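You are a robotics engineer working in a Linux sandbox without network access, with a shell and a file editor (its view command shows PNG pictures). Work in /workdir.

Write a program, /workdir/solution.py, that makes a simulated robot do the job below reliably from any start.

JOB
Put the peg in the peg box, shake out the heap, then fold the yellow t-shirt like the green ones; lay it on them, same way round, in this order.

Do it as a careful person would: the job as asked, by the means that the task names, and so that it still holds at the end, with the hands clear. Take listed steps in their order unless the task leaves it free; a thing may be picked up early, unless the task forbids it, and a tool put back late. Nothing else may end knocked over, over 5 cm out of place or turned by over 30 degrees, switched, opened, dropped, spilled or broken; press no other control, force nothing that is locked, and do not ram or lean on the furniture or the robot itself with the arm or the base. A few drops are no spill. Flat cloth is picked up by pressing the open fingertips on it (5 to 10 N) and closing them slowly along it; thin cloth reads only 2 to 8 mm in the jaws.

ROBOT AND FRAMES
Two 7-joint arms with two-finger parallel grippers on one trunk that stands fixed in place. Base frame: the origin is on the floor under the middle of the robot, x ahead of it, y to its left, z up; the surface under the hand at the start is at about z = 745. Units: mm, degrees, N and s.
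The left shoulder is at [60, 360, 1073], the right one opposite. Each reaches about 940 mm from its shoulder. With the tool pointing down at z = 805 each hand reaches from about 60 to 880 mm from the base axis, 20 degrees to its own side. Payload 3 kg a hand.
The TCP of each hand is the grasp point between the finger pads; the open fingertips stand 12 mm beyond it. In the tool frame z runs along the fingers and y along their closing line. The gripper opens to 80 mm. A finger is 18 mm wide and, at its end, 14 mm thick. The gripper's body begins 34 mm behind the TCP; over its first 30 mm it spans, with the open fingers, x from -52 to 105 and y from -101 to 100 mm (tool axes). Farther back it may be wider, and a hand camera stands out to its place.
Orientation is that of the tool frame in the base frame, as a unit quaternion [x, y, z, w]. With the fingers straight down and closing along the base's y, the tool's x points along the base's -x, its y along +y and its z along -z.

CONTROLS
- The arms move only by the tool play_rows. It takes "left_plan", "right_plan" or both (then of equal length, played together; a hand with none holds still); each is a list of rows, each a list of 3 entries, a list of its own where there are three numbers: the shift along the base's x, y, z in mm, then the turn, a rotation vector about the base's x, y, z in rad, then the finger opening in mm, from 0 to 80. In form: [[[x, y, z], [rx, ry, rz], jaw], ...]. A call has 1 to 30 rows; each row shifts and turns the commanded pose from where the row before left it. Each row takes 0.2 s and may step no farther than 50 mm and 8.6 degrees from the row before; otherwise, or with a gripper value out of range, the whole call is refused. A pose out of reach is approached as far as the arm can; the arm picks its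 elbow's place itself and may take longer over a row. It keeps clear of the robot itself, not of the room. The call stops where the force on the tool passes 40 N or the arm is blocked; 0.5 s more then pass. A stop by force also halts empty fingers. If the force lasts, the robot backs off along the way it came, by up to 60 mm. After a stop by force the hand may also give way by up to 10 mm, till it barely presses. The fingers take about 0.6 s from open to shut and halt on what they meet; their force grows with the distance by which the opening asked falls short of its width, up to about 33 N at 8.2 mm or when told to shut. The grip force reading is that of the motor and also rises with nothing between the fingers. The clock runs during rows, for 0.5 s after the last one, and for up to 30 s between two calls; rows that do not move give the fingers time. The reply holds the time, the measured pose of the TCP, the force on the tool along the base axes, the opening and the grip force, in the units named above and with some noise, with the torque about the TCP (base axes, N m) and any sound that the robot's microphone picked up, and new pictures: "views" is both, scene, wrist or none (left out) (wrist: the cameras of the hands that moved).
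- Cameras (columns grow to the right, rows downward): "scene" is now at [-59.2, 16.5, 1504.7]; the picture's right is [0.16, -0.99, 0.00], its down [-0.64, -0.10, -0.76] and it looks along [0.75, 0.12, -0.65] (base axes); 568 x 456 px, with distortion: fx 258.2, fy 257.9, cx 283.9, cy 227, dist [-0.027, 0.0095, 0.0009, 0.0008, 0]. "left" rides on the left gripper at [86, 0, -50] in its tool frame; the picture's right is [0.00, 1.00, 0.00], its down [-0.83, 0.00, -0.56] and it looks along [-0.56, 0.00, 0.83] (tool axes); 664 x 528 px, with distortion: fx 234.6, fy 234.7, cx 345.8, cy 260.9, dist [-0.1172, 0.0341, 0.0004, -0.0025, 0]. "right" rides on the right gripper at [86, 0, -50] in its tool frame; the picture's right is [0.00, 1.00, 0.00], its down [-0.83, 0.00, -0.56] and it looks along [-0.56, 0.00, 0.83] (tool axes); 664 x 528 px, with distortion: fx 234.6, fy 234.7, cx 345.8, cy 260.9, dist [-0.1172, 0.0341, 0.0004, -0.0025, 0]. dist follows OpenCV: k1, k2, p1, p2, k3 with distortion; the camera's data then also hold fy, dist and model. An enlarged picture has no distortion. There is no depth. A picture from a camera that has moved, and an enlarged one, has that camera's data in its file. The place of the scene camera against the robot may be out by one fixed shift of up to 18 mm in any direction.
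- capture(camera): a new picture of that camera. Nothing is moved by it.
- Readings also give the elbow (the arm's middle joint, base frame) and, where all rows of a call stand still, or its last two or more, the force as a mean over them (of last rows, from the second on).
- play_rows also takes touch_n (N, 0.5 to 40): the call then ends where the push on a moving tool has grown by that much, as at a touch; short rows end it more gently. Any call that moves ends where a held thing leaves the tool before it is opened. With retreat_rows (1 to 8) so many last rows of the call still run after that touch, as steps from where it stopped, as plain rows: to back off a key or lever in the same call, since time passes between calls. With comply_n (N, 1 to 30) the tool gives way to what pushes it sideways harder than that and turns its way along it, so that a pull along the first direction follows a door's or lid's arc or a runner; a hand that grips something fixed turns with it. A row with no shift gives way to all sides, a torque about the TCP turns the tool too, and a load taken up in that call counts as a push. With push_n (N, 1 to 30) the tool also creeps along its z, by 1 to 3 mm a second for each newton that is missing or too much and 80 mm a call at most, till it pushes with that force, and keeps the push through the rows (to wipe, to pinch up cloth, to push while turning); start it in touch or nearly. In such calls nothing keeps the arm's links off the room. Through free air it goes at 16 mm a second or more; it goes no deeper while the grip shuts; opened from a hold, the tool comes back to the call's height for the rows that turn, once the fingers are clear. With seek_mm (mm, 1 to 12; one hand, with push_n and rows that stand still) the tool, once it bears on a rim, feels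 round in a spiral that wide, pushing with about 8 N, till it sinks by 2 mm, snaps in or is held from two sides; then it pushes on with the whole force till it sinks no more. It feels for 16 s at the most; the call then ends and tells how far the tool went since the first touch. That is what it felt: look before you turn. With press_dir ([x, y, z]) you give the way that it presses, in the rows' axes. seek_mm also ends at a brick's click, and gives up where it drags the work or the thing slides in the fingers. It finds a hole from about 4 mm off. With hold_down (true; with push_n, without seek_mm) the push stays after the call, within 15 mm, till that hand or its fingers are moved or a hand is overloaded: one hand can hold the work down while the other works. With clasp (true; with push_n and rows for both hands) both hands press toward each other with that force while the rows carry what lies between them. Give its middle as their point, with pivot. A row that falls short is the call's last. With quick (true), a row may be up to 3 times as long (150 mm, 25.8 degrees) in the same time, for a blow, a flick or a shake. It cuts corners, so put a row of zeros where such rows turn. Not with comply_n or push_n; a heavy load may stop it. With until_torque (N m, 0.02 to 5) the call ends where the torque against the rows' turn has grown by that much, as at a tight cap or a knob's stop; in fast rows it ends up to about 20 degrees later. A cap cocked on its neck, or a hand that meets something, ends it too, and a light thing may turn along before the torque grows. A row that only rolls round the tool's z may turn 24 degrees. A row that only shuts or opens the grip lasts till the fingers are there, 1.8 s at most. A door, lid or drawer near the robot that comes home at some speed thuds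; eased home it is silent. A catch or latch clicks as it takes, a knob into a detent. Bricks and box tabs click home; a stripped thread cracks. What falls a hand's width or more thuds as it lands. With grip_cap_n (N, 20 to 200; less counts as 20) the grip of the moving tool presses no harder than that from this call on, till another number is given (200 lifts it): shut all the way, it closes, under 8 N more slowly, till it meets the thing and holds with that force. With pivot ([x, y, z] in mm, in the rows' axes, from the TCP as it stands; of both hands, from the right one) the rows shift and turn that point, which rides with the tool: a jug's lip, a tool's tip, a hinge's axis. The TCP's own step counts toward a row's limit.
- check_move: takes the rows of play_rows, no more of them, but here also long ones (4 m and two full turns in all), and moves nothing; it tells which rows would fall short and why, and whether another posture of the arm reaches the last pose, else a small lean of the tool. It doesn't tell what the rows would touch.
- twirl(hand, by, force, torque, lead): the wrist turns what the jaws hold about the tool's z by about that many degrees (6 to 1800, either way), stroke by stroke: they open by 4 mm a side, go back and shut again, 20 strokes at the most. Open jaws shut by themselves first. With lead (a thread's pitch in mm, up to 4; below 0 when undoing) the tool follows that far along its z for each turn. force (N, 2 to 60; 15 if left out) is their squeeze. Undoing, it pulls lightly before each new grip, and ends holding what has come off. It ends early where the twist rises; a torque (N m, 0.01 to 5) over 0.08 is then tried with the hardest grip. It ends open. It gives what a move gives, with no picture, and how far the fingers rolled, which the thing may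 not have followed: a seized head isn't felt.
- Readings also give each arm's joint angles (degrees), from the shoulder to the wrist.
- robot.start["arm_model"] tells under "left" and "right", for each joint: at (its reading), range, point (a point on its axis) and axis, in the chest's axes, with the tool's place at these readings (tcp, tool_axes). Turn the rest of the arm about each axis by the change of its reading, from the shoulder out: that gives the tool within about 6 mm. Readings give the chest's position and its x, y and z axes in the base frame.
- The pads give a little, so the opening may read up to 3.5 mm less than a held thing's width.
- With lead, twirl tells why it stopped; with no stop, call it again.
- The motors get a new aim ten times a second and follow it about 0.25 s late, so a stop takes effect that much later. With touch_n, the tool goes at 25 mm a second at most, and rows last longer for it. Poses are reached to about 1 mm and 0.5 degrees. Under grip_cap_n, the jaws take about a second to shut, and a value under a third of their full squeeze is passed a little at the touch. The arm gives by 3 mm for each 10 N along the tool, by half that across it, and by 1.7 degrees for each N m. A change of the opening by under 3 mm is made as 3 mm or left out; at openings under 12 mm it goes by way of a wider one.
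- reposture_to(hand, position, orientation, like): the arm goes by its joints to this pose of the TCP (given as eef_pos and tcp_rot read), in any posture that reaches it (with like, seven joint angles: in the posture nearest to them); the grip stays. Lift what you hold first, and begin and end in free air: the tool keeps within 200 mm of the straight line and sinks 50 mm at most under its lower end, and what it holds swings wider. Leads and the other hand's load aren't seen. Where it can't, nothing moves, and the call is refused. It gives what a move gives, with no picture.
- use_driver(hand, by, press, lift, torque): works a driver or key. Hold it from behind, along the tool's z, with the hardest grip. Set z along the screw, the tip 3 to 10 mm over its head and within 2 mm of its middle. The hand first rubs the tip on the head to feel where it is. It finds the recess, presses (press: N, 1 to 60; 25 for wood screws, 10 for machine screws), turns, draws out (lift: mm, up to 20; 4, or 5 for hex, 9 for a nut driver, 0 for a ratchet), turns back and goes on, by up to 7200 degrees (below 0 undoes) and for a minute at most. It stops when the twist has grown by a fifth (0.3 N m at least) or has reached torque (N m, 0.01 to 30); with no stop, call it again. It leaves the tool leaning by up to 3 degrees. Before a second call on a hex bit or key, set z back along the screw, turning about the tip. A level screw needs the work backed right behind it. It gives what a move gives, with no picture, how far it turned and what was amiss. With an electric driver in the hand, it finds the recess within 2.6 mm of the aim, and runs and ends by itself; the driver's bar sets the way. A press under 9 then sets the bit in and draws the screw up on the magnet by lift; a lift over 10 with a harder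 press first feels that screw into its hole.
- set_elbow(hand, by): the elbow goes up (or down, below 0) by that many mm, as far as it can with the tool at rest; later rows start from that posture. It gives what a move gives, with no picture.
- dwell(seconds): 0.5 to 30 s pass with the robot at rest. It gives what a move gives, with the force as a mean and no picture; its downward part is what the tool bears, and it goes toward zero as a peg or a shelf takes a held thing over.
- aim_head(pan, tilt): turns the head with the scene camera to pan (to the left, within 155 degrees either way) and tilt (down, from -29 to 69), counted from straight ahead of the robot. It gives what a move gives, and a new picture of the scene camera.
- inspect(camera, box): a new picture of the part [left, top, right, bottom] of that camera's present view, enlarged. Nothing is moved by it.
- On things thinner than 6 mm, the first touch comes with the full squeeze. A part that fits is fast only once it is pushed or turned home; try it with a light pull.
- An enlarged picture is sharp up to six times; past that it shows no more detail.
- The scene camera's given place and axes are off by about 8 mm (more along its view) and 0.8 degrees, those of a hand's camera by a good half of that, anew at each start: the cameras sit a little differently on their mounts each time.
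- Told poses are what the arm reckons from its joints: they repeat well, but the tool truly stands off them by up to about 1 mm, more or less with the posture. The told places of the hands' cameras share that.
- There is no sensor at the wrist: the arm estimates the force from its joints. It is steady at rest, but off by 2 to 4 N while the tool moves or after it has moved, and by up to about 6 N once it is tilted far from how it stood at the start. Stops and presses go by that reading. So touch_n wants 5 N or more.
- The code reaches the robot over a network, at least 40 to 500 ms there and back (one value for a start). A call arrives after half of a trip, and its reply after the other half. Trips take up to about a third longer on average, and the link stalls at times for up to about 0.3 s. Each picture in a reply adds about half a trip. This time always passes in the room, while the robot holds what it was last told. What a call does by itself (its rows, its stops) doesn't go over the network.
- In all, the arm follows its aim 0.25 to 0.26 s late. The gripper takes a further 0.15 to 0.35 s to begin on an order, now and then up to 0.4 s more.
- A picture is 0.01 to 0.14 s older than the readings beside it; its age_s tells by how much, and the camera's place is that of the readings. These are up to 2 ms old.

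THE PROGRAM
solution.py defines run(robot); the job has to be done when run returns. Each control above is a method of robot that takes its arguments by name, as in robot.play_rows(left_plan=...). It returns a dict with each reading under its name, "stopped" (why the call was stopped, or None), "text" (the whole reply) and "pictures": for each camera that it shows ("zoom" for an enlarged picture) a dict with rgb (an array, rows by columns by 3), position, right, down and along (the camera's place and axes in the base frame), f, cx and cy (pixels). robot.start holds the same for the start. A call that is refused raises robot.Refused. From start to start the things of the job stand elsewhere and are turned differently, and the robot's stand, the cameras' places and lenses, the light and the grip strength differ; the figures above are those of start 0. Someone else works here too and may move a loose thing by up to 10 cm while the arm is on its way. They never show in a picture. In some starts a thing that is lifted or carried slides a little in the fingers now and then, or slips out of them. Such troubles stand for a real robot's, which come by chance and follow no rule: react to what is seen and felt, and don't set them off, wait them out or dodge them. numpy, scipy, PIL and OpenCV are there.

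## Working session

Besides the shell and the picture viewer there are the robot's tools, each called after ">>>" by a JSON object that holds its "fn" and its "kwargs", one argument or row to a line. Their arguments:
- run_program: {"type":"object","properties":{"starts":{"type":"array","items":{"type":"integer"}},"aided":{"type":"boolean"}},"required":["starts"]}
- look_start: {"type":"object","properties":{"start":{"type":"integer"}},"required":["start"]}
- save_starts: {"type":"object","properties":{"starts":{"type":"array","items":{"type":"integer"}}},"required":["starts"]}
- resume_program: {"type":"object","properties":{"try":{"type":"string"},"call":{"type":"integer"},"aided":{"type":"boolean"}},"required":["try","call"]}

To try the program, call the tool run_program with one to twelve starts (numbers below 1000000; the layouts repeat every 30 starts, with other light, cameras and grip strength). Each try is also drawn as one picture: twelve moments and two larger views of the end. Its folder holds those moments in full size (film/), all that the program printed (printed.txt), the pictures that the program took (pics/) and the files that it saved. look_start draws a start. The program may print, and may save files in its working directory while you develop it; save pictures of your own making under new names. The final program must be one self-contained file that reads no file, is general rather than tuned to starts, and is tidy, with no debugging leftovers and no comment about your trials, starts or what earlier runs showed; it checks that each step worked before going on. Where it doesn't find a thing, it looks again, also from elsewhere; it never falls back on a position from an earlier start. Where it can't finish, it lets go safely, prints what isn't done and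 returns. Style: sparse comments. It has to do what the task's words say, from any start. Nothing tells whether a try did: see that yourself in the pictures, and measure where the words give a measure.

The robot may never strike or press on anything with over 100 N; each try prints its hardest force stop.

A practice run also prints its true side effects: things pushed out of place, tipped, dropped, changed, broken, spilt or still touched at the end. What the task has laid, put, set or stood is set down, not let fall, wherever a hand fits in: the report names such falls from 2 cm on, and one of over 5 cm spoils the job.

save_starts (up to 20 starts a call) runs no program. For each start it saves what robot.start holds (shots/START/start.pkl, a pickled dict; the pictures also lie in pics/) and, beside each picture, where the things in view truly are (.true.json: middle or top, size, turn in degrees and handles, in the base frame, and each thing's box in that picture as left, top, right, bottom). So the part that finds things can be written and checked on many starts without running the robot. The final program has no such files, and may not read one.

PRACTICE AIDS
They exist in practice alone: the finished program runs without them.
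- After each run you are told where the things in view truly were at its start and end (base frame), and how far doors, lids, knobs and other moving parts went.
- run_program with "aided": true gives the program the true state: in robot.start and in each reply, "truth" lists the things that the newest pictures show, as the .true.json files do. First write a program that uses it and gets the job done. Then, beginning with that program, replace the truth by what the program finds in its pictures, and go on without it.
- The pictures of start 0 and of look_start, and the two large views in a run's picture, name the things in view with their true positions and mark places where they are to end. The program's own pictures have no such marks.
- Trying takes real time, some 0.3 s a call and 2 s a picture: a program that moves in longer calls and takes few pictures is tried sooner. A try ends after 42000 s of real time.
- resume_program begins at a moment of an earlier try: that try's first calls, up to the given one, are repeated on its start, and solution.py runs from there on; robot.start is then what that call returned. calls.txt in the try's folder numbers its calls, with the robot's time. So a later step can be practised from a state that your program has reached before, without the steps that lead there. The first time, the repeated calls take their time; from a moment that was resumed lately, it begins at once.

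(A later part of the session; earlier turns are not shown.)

>>> {"fn": "run_program", "kwargs": {
  "starts": [91,104,102,98,106,90,92,93,99,117,95,116],
  "aided": true
}}

```text
start 91: the program ran to its end; ended at 134 s after 45 calls; force stops 2, the hardest at 40 N; side effects: none; picture: runs/012_start91/film.png
truly, at the start (base frame, mm): peg middle [644.0, 435.0, 763.0], turned 93.0 degrees; peg pot top [685.0, 317.0, 759.0], turned -90.0 degrees; yellow t-shirt middle [773.0, -251.0, 777.0], its own corners (two of the hem, then the upper outer ends) [[698.0, -276.0, 746.0], [766.0, -249.0, 746.0], [847.0, -333.0, 746.0], [700.0, -191.0, 746.0]], the middle of its top edge [860.0, -250.0, 750.0], 20% lying open; peg box middle [685.0, 317.0, 777.0], turned -90.0 degrees; small board middle [685.0, 365.0, 750.0], turned -90.0 degrees; folded green t-shirt middle [448.0, 397.0, 776.0], turned -97.0 degrees; folded green t-shirt middle [458.0, 394.0, 755.0], turned -100.0 degrees
truly, at the end (base frame, mm): peg middle [684.0, 320.0, 767.0], turned 133.0 degrees; peg pot top [685.0, 317.0, 759.0], turned -90.0 degrees; yellow t-shirt middle [630.0, -89.0, 752.0], its own corners (two of the hem, then the upper outer ends) [[451.0, 96.0, 747.0], [415.0, -232.0, 751.0], [716.0, -336.0, 755.0], [765.0, 122.0, 746.0]], the middle of its top edge [628.0, -89.0, 753.0], 70% lying open; folded green t-shirt middle [448.0, 397.0, 776.0], turned -97.0 degrees; folded green t-shirt middle [458.0, 394.0, 755.0], turned -100.0 degrees; peg box middle [685.0, 317.0, 777.0], turned -90.0 degrees; small board middle [685.0, 365.0, 750.0], turned -90.0 degrees; red-checked towel middle [820.0, 586.0, 771.0], its own corners [[805.0, 566.0, 746.0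], [922.0, 549.0, 752.0], [796.0, 543.0, 794.0], [688.0, 554.0, 754.0]], 16% lying open
STUCK time cap collar

start 104: the program ran to its end; ended at 141 s after 44 calls; force stops 0; side effects: none; picture: runs/012_start104/film.png
truly, at the start (base frame, mm): peg middle [597.0, 519.0, 763.0], turned 123.0 degrees; peg pot top [631.0, 367.0, 759.0], turned -90.0 degrees; yellow t-shirt middle [765.0, -211.0, 777.0], its own corners (two of the hem, then the upper outer ends) [[686.0, -208.0, 746.0], [759.0, -207.0, 746.0], [804.0, -314.0, 746.0], [718.0, -129.0, 746.0]], the middle of its top edge [846.0, -242.0, 750.0], 21% lying open; peg box middle [631.0, 367.0, 777.0], turned -90.0 degrees; folded green t-shirt middle [393.0, 455.0, 776.0], turned -88.0 degrees; folded green t-shirt middle [403.0, 460.0, 755.0], turned -90.0 degrees; small board middle [631.0, 415.0, 750.0], turned -90.0 degrees
truly, at the end (base frame, mm): peg middle [628.0, 368.0, 767.0], turned 130.0 degrees; peg pot top [632.0, 367.0, 759.0], turned -90.0 degrees; yellow t-shirt middle [630.0, -45.0, 750.0], its own corners (two of the hem, then the upper outer ends) [[444.0, 128.0, 748.0], [417.0, -187.0, 757.0], [725.0, -297.0, 757.0], [712.0, 183.0, 746.0]], the middle of its top edge [633.0, -54.0, 751.0], 73% lying open; peg box middle [632.0, 367.0, 777.0], turned -90.0 degrees; folded green t-shirt middle [393.0, 455.0, 776.0], turned -88.0 degrees; small board middle [632.0, 415.0, 750.0], turned -90.0 degrees; folded green t-shirt middle [403.0, 460.0, 755.0], turned -90.0 degrees; red-checked towel middle [770.0, 636.0, 771.0], its own corners [[755.0, 616.0, 746.0], [873.0, 599.0, 752.0], [746.0, 593.0, 794.0], [638.0, 604.0, 754.0]], 16% lying open
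STUCK time cap collar

start 102: the program ran to its end; ended at 210 s after 66 calls; force stops 0; side effects: none; picture: runs/012_start102/film.png
truly, at the start (base frame, mm): peg middle [646.0, 445.0, 763.0], turned -68.0 degrees; peg pot top [635.0, 317.0, 759.0], turned -90.0 degrees; yellow t-shirt middle [729.0, -288.0, 777.0], its own corners (two of the hem, then the upper outer ends) [[651.0, -301.0, 746.0], [722.0, -285.0, 746.0], [788.0, -381.0, 746.0], [667.0, -217.0, 746.0]], the middle of its top edge [815.0, -302.0, 750.0], 21% lying open; peg box middle [635.0, 317.0, 777.0], turned -90.0 degrees; small board middle [635.0, 365.0, 750.0], turned -90.0 degrees; folded green t-shirt middle [407.0, 408.0, 776.0], turned -93.0 degrees; folded green t-shirt middle [417.0, 408.0, 755.0], turned -95.0 degrees
truly, at the end (base frame, mm): peg middle [635.0, 317.0, 767.0], turned -48.0 degrees; peg pot top [635.0, 317.0, 759.0], turned -90.0 degrees; yellow t-shirt middle [496.0, -18.0, 756.0], its own corners (two of the hem, then the upper outer ends) [[398.0, 41.0, 757.0], [419.0, -97.0, 755.0], [450.0, 8.0, 759.0], [471.0, -49.0, 759.0]], the middle of its top edge [370.0, -2.0, 747.0], 32% lying open; folded green t-shirt middle [407.0, 408.0, 776.0], turned -93.0 degrees; folded green t-shirt middle [417.0, 408.0, 755.0], turned -95.0 degrees; peg box middle [635.0, 317.0, 777.0], turned -90.0 degrees; small board middle [635.0, 365.0, 750.0], turned -90.0 degrees; red-checked towel middle [770.0, 586.0, 771.0], its own corners [[755.0, 566.0, 746.0], [872.0, 549.0, 752.0], [746.0, 543.0, 794.0], [638.0, 554.0, 754.0]], 16% lying open

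start 98: the program ran to its end; ended at 128 s after 48 calls; force stops 0; side effects: none; picture: runs/012_start98/film.png
truly, at the start (base frame, mm): peg middle [638.0, 435.0, 763.0], turned -10.0 degrees; peg pot top [649.0, 317.0, 759.0], turned -85.0 degrees; yellow t-shirt middle [746.0, -299.0, 777.0], its own corners (two of the hem, then the upper outer ends) [[668.0, -311.0, 746.0], [739.0, -296.0, 746.0], [805.0, -393.0, 746.0], [684.0, -228.0, 746.0]], the middle of its top edge [832.0, -313.0, 750.0], 21% lying open; folded green t-shirt middle [394.0, 381.0, 776.0], turned -82.0 degrees; peg box middle [649.0, 317.0, 777.0], turned -85.0 degrees; folded green t-shirt middle [405.0, 391.0, 755.0], turned -84.0 degrees; small board middle [645.0, 365.0, 750.0], turned -85.0 degrees
truly, at the end (base frame, mm): peg middle [651.0, 314.0, 767.0], turned -44.0 degrees; peg pot top [649.0, 317.0, 759.0], turned -85.0 degrees; yellow t-shirt middle [548.0, -16.0, 757.0], its own corners (two of the hem, then the upper outer ends) [[502.0, -113.0, 772.0], [697.0, -182.0, 747.0], [648.0, -184.0, 749.0], [448.0, 231.0, 777.0]], the middle of its top edge [482.0, -17.0, 760.0], 39% lying open; folded green t-shirt middle [394.0, 381.0, 776.0], turned -82.0 degrees; folded green t-shirt middle [405.0, 391.0, 755.0], turned -84.0 degrees; peg box middle [649.0, 317.0, 777.0], turned -85.0 degrees; small board middle [645.0, 365.0, 750.0], turned -85.0 degrees; red-checked towel middle [770.0, 586.0, 771.0], its own corners [[755.0, 566.0, 746.0], [872.0, 549.0, 752.0], [746.0, 543.0, 794.0], [638.0, 554.0, 754.0]], 16% lying open
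STUCK time cap collar

start 106: the program ran to its end; ended at 138 s after 44 calls; force stops 1, the hardest at 40 N; side effects: none; picture: runs/012_start106/film.png
truly, at the start (base frame, mm): peg middle [635.0, 385.0, 763.0], turned -15.0 degrees; peg pot top [635.0, 267.0, 759.0], turned -90.0 degrees; yellow t-shirt middle [713.0, -330.0, 777.0], its own corners (two of the hem, then the upper outer ends) [[634.0, -334.0, 746.0], [706.0, -326.0, 746.0], [762.0, -429.0, 746.0], [659.0, -252.0, 746.0]], the middle of its top edge [797.0, -353.0, 750.0], 21% lying open; peg box middle [635.0, 267.0, 777.0], turned -90.0 degrees; folded green t-shirt middle [407.0, 366.0, 776.0], turned -94.0 degrees; small board middle [635.0, 315.0, 750.0], turned -90.0 degrees; folded green t-shirt middle [417.0, 365.0, 755.0], turned -97.0 degrees
truly, at the end (base frame, mm): peg middle [637.0, 264.0, 767.0], turned -49.0 degrees; peg pot top [635.0, 267.0, 759.0], turned -90.0 degrees; yellow t-shirt middle [633.0, -158.0, 753.0], its own corners (two of the hem, then the upper outer ends) [[521.0, -187.0, 760.0], [732.0, -406.0, 748.0], [438.0, -277.0, 749.0], [742.0, 91.0, 751.0]], the middle of its top edge [539.0, -37.0, 750.0], 59% lying open; folded green t-shirt middle [407.0, 366.0, 776.0], turned -94.0 degrees; folded green t-shirt middle [417.0, 365.0, 755.0], turned -97.0 degrees; peg box middle [635.0, 267.0, 777.0], turned -90.0 degrees; small board middle [635.0, 315.0, 750.0], turned -90.0 degrees; red-checked towel middle [770.0, 536.0, 771.0], its own corners [[755.0, 516.0, 746.0], [873.0, 499.0, 752.0], [746.0, 493.0, 794.0], [638.0, 504.0, 754.0]], 16% lying open
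STUCK time cap collar

start 90: the program ran to its end; ended at 143 s after 44 calls; force stops 1, the hardest at 59 N; side effects: none; picture: runs/012_start90/film.png
truly, at the start (base frame, mm): peg middle [657.0, 488.0, 763.0], turned 9.0 degrees; peg pot top [685.0, 367.0, 759.0], turned -90.0 degrees; yellow t-shirt middle [844.0, -253.0, 777.0], its own corners (two of the hem, then the upper outer ends) [[767.0, -232.0, 746.0], [839.0, -248.0, 746.0], [859.0, -363.0, 746.0], [817.0, -163.0, 746.0]], the middle of its top edge [916.0, -302.0, 750.0], 20% lying open; peg box middle [685.0, 367.0, 777.0], turned -90.0 degrees; folded green t-shirt middle [444.0, 469.0, 776.0], turned -80.0 degrees; small board middle [685.0, 415.0, 750.0], turned -90.0 degrees; folded green t-shirt middle [455.0, 481.0, 755.0], turned -82.0 degrees
truly, at the end (base frame, mm): peg middle [687.0, 363.0, 767.0], turned -49.0 degrees; peg pot top [686.0, 367.0, 759.0], turned -90.0 degrees; yellow t-shirt middle [506.0, -256.0, 763.0], its own corners (two of the hem, then the upper outer ends) [[473.0, -385.0, 758.0], [720.0, -310.0, 757.0], [449.0, -304.0, 767.0], [363.0, -89.0, 752.0]], the middle of its top edge [538.0, -243.0, 747.0], 41% lying open; folded green t-shirt middle [444.0, 469.0, 776.0], turned -80.0 degrees; folded green t-shirt middle [455.0, 481.0, 755.0], turned -82.0 degrees; peg box middle [686.0, 367.0, 777.0], turned -90.0 degrees; small board middle [686.0, 415.0, 750.0], turned -90.0 degrees
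STUCK time cap collar

start 92: the program ran to its end; ended at 136 s after 47 calls; force stops 0; side effects: none; picture: runs/012_start92/film.png
truly, at the start (base frame, mm): peg middle [652.0, 407.0, 763.0], turned 66.0 degrees; peg pot top [635.0, 267.0, 759.0], turned -90.0 degrees; yellow t-shirt middle [779.0, -361.0, 777.0], its own corners (two of the hem, then the upper outer ends) [[701.0, -372.0, 746.0], [772.0, -358.0, 746.0], [837.0, -456.0, 746.0], [718.0, -289.0, 746.0]], the middle of its top edge [865.0, -377.0, 750.0], 21% lying open; peg box middle [635.0, 267.0, 777.0], turned -90.0 degrees; small board middle [635.0, 315.0, 750.0], turned -90.0 degrees; folded green t-shirt middle [370.0, 368.0, 776.0], turned -87.0 degrees; folded green t-shirt middle [381.0, 374.0, 755.0], turned -90.0 degrees; red-checked towel middle [770.0, 536.0, 771.0], its own corners [[755.0, 516.0, 746.0], [872.0, 499.0, 752.0], [746.0, 493.0, 794.0], [638.0, 504.0, 754.0]], 16% lying open
truly, at the end (base frame, mm): peg middle [641.0, 277.0, 767.0], turned 48.0 degrees; peg pot top [643.0, 277.0, 759.0], turned -90.0 degrees; yellow t-shirt middle [503.0, -1.0, 748.0], its own corners (two of the hem, then the upper outer ends) [[737.0, 140.0, 747.0], [719.0, -180.0, 754.0], [382.0, -233.0, 759.0], [403.0, 228.0, 751.0]], the middle of its top edge [307.0, 14.0, 747.0], 98% lying open; folded green t-shirt middle [370.0, 368.0, 776.0], turned -87.0 degrees; peg box middle [643.0, 277.0, 777.0], turned -90.0 degrees; folded green t-shirt middle [381.0, 374.0, 755.0], turned -90.0 degrees; small board middle [635.0, 315.0, 750.0], turned -90.0 degrees; red-checked towel middle [770.0, 536.0, 771.0], its own corners [[755.0, 516.0, 746.0], [872.0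, 499.0, 752.0], [746.0, 493.0, 794.0], [638.0, 504.0, 754.0]], 16% lying open
STUCK a side of the t-shirt can't be picked up

start 93: the program ran to its end; ended at 196 s after 68 calls; force stops 0; side effects: none; picture: runs/012_start93/film.png
truly, at the start (base frame, mm): peg middle [659.0, 342.0, 763.0], turned -34.0 degrees; peg pot top [685.0, 217.0, 759.0], turned -90.0 degrees; yellow t-shirt middle [810.0, -370.0, 777.0], its own corners (two of the hem, then the upper outer ends) [[732.0, -384.0, 746.0], [803.0, -367.0, 746.0], [871.0, -463.0, 746.0], [747.0, -300.0, 746.0]], the middle of its top edge [896.0, -383.0, 750.0], 21% lying open; peg box middle [685.0, 217.0, 777.0], turned -90.0 degrees; small board middle [685.0, 265.0, 750.0], turned -90.0 degrees; folded green t-shirt middle [436.0, 304.0, 776.0], turned -97.0 degrees; folded green t-shirt middle [446.0, 301.0, 755.0], turned -99.0 degrees; red-checked towel middle [820.0, 486.0, 771.0], its own corners [[805.0, 466.0, 746.0], [922.0, 449.0, 752.0], [796.0, 443.0, 794.0], [688.0, 454.0, 754.0]], 16% lying open
truly, at the end (base frame, mm): peg middle [686.0, 213.0, 767.0], turned -49.0 degrees; peg pot top [685.0, 214.0, 759.0], turned -90.0 degrees; yellow t-shirt middle [441.0, 306.0, 799.0], its own corners (two of the hem, then the upper outer ends) [[563.0, 363.0, 788.0], [535.0, 218.0, 801.0], [434.0, 272.0, 791.0], [476.0, 310.0, 792.0]], the middle of its top edge [546.0, 291.0, 800.0], 31% lying open; folded green t-shirt middle [436.0, 304.0, 776.0], turned -97.0 degrees; folded green t-shirt middle [446.0, 301.0, 755.0], turned -99.0 degrees; peg box middle [685.0, 214.0, 777.0], turned -90.0 degrees; small board middle [685.0, 265.0, 750.0], turned -90.0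 degrees

start 99: the program ran to its end; ended at 169 s after 52 calls; force stops 3, the hardest at 77 N; side effects: none; picture: runs/012_start99/film.png
truly, at the start (base frame, mm): peg middle [650.0, 216.0, 763.0], turned 92.0 degrees; peg pot top [635.0, 67.0, 759.0], turned -90.0 degrees; yellow t-shirt middle [673.0, -548.0, 777.0], its own corners (two of the hem, then the upper outer ends) [[595.0, -563.0, 746.0], [666.0, -546.0, 746.0], [735.0, -640.0, 746.0], [609.0, -479.0, 746.0]], the middle of its top edge [759.0, -560.0, 750.0], 21% lying open; peg box middle [635.0, 67.0, 777.0], turned -90.0 degrees; small board middle [635.0, 115.0, 750.0], turned -90.0 degrees; folded green t-shirt middle [407.0, 144.0, 776.0], turned -92.0 degrees; folded green t-shirt middle [417.0, 145.0, 755.0], turned -95.0 degrees
truly, at the end (base frame, mm): peg middle [640.0, 72.0, 767.0], turned 48.0 degrees; peg pot top [635.0, 73.0, 759.0], turned -90.0 degrees; yellow t-shirt middle [473.0, -170.0, 750.0], its own corners (two of the hem, then the upper outer ends) [[687.0, -78.0, 755.0], [703.0, -297.0, 747.0], [367.0, -390.0, 758.0], [370.0, -150.0, 769.0]], the middle of its top edge [278.0, -148.0, 747.0], 79% lying open; red-checked towel middle [770.0, 336.0, 771.0], its own corners [[755.0, 316.0, 746.0], [873.0, 299.0, 752.0], [746.0, 293.0, 794.0], [638.0, 304.0, 754.0]], 16% lying open; folded green t-shirt middle [407.0, 144.0, 776.0], turned -92.0 degrees; folded green t-shirt middle [417.0, 145.0, 755.0], turned -95.0 degrees; small board middle [635.0, 115.0, 750.0], turned -90.0 degrees; peg box middle [635.0, 73.0, 777.0], turned -90.0 degrees
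STUCK a side of the t-shirt can't be picked up

start 117: the program ran to its end; ended at 159 s after 50 calls; force stops 1, the hardest at 40 N; side effects: none; picture: runs/012_start117/film.png
truly, at the start (base frame, mm): peg middle [696.0, 324.0, 763.0], turned -65.0 degrees; peg pot top [751.0, 168.0, 759.0], turned -87.0 degrees; yellow t-shirt middle [830.0, -441.0, 777.0], its own corners (two of the hem, then the upper outer ends) [[752.0, -457.0, 746.0], [822.0, -439.0, 746.0], [893.0, -532.0, 746.0], [764.0, -373.0, 746.0]], the middle of its top edge [916.0, -452.0, 750.0], 21% lying open; folded green t-shirt middle [509.0, 277.0, 776.0], turned -86.0 degrees; peg box middle [751.0, 168.0, 777.0], turned -87.0 degrees; folded green t-shirt middle [521.0, 284.0, 755.0], turned -88.0 degrees; small board middle [749.0, 216.0, 750.0], turned -87.0 degrees; red-checked towel middle [870.0, 436.0, 771.0], its own corners [[855.0, 416.0, 746.0], [973.0, 399.0, 752.0], [846.0, 393.0, 794.0], [738.0, 404.0, 754.0]], 16% lying open
truly, at the end (base frame, mm): peg middle [752.0, 168.0, 767.0], turned -46.0 degrees; peg pot top [751.0, 168.0, 759.0], turned -87.0 degrees; yellow t-shirt middle [638.0, -274.0, 752.0], its own corners (two of the hem, then the upper outer ends) [[441.0, -135.0, 754.0], [465.0, -451.0, 757.0], [732.0, -484.0, 753.0], [703.0, -26.0, 748.0]], the middle of its top edge [612.0, -264.0, 751.0], 68% lying open; folded green t-shirt middle [509.0, 277.0, 776.0], turned -86.0 degrees; folded green t-shirt middle [521.0, 284.0, 755.0], turned -88.0 degrees; small board middle [749.0, 216.0, 750.0], turned -87.0 degrees; peg box middle [751.0, 168.0, 777.0], turned -87.0 degrees; red-checked towel middle [870.0, 436.0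, 771.0], its own corners [[855.0, 416.0, 746.0], [973.0, 399.0, 752.0], [846.0, 393.0, 794.0], [738.0, 404.0, 754.0]], 16% lying open
STUCK time cap collar

start 95: the program ran to its end; ended at 142 s after 49 calls; force stops 1, the hardest at 96 N; side effects: none; picture: runs/012_start95/film.png
truly, at the start (base frame, mm): peg middle [684.0, 222.0, 763.0], turned 166.0 degrees; peg pot top [685.0, 117.0, 759.0], turned -90.0 degrees; yellow t-shirt middle [802.0, -498.0, 777.0], its own corners (two of the hem, then the upper outer ends) [[726.0, -520.0, 746.0], [795.0, -496.0, 746.0], [872.0, -584.0, 746.0], [732.0, -435.0, 746.0]], the middle of its top edge [889.0, -502.0, 750.0], 21% lying open; folded green t-shirt middle [442.0, 209.0, 776.0], turned -86.0 degrees; peg box middle [685.0, 117.0, 777.0], turned -90.0 degrees; folded green t-shirt middle [454.0, 216.0, 755.0], turned -88.0 degrees; small board middle [685.0, 165.0, 750.0], turned -90.0 degrees
truly, at the end (base frame, mm): peg middle [685.0, 120.0, 767.0], turned 133.0 degrees; peg pot top [685.0, 117.0, 759.0], turned -90.0 degrees; yellow t-shirt middle [632.0, -307.0, 751.0], its own corners (two of the hem, then the upper outer ends) [[741.0, -45.0, 749.0], [520.0, -259.0, 767.0], [728.0, -569.0, 759.0], [446.0, -181.0, 749.0]], the middle of its top edge [528.0, -432.0, 747.0], 62% lying open; folded green t-shirt middle [442.0, 209.0, 776.0], turned -86.0 degrees; folded green t-shirt middle [454.0, 216.0, 755.0], turned -88.0 degrees; small board middle [685.0, 165.0, 750.0], turned -90.0 degrees; red-checked towel middle [820.0, 386.0, 771.0], its own corners [[805.0, 366.0, 746.0], [923.0, 349.0, 752.0], [796.0, 343.0, 794.0], [688.0, 354.0, 754.0]], 16% lying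 open; peg box middle [685.0, 117.0, 777.0], turned -90.0 degrees
STUCK time cap collar

start 116: the program ran to its end; ended at 208 s after 72 calls; force stops 0; side effects: none; picture: runs/012_start116/film.png
truly, at the start (base frame, mm): peg middle [703.0, 455.0, 759.0], turned 129.0 degrees; peg pot top [753.0, 268.0, 759.0], turned -89.0 degrees; yellow t-shirt middle [814.0, -335.0, 777.0], its own corners (two of the hem, then the upper outer ends) [[736.0, -349.0, 746.0], [807.0, -333.0, 746.0], [874.0, -428.0, 746.0], [751.0, -265.0, 746.0]], the middle of its top edge [900.0, -348.0, 750.0], 20% lying open; folded green t-shirt middle [497.0, 334.0, 776.0], turned -94.0 degrees; folded green t-shirt middle [507.0, 333.0, 755.0], turned -96.0 degrees; peg box middle [753.0, 268.0, 777.0], turned -89.0 degrees; small board middle [752.0, 316.0, 750.0], turned -89.0 degrees
truly, at the end (base frame, mm): peg middle [757.0, 270.0, 767.0], turned 132.0 degrees; peg pot top [753.0, 269.0, 759.0], turned -89.0 degrees; yellow t-shirt middle [492.0, 346.0, 799.0], its own corners (two of the hem, then the upper outer ends) [[583.0, 383.0, 797.0], [574.0, 268.0, 802.0], [520.0, 333.0, 792.0], [490.0, 361.0, 792.0]], the middle of its top edge [598.0, 331.0, 790.0], 29% lying open; folded green t-shirt middle [497.0, 334.0, 776.0], turned -94.0 degrees; folded green t-shirt middle [507.0, 333.0, 755.0], turned -96.0 degrees; peg box middle [753.0, 269.0, 777.0], turned -89.0 degrees; small board middle [752.0, 316.0, 750.0], turned -89.0 degrees
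```

```bash
cd /workdir; ls; ls dev; wc -l dev/*.py; ls runs | tail -30
```

```text
dev
out
pics
runs
shots
solution.py
start0
base.py
d1.py
d2.py
dbg.py
e1.py
e2.py
e3.py
e4.py
e5.py
fake.py
lg.sh
mk.sh
mock.py
mock.sh
p1_arms.py
p2_vision.py
p3_peg.py
p4_cloth.py
pv.py
sheet.py
t1.py
t10.py
t11.py
t12.py
t13.py
t2.py
t3.py
t4.py
t5.py
t6.py
t7.py
t8.py
t9.py
v1.py
v2.py
  441 dev/base.py
    1 dev/d1.py
    1 dev/d2.py
   33 dev/dbg.py
   29 dev/e1.py
   58 dev/e2.py
  173 dev/e3.py
   21 dev/e4.py
   44 dev/e5.py
   90 dev/fake.py
   36 dev/mock.py
  179 dev/p1_arms.py
  262 dev/p2_vision.py
   66 dev/p3_peg.py
  352 dev/p4_cloth.py
   19 dev/pv.py
   15 dev/sheet.py
   22 dev/t1.py
   25 dev/t10.py
   15 dev/t11.py
    6 dev/t12.py
   11 dev/t13.py
   23 dev/t2.py
   13 dev/t3.py
   15 dev/t4.py
   16 dev/t5.py
   18 dev/t6.py
   16 dev/t7.py
   16 dev/t8.py
   19 dev/t9.py
   18 dev/v1.py
   12 dev/v2.py
 2065 total
008_start14
008_start27
008_start5
008_start9
009_start60
009_start61
009_start62
009_start63
009_start65
009_start68
009_start69
009_start72
009_start74
009_start76
009_start86
009_start87
010_start61
011_start62
012_start102
012_start104
012_start106
012_start116
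012_start117
012_start90
012_start91
012_start92
012_start93
012_start95
012_start98
012_start99
```

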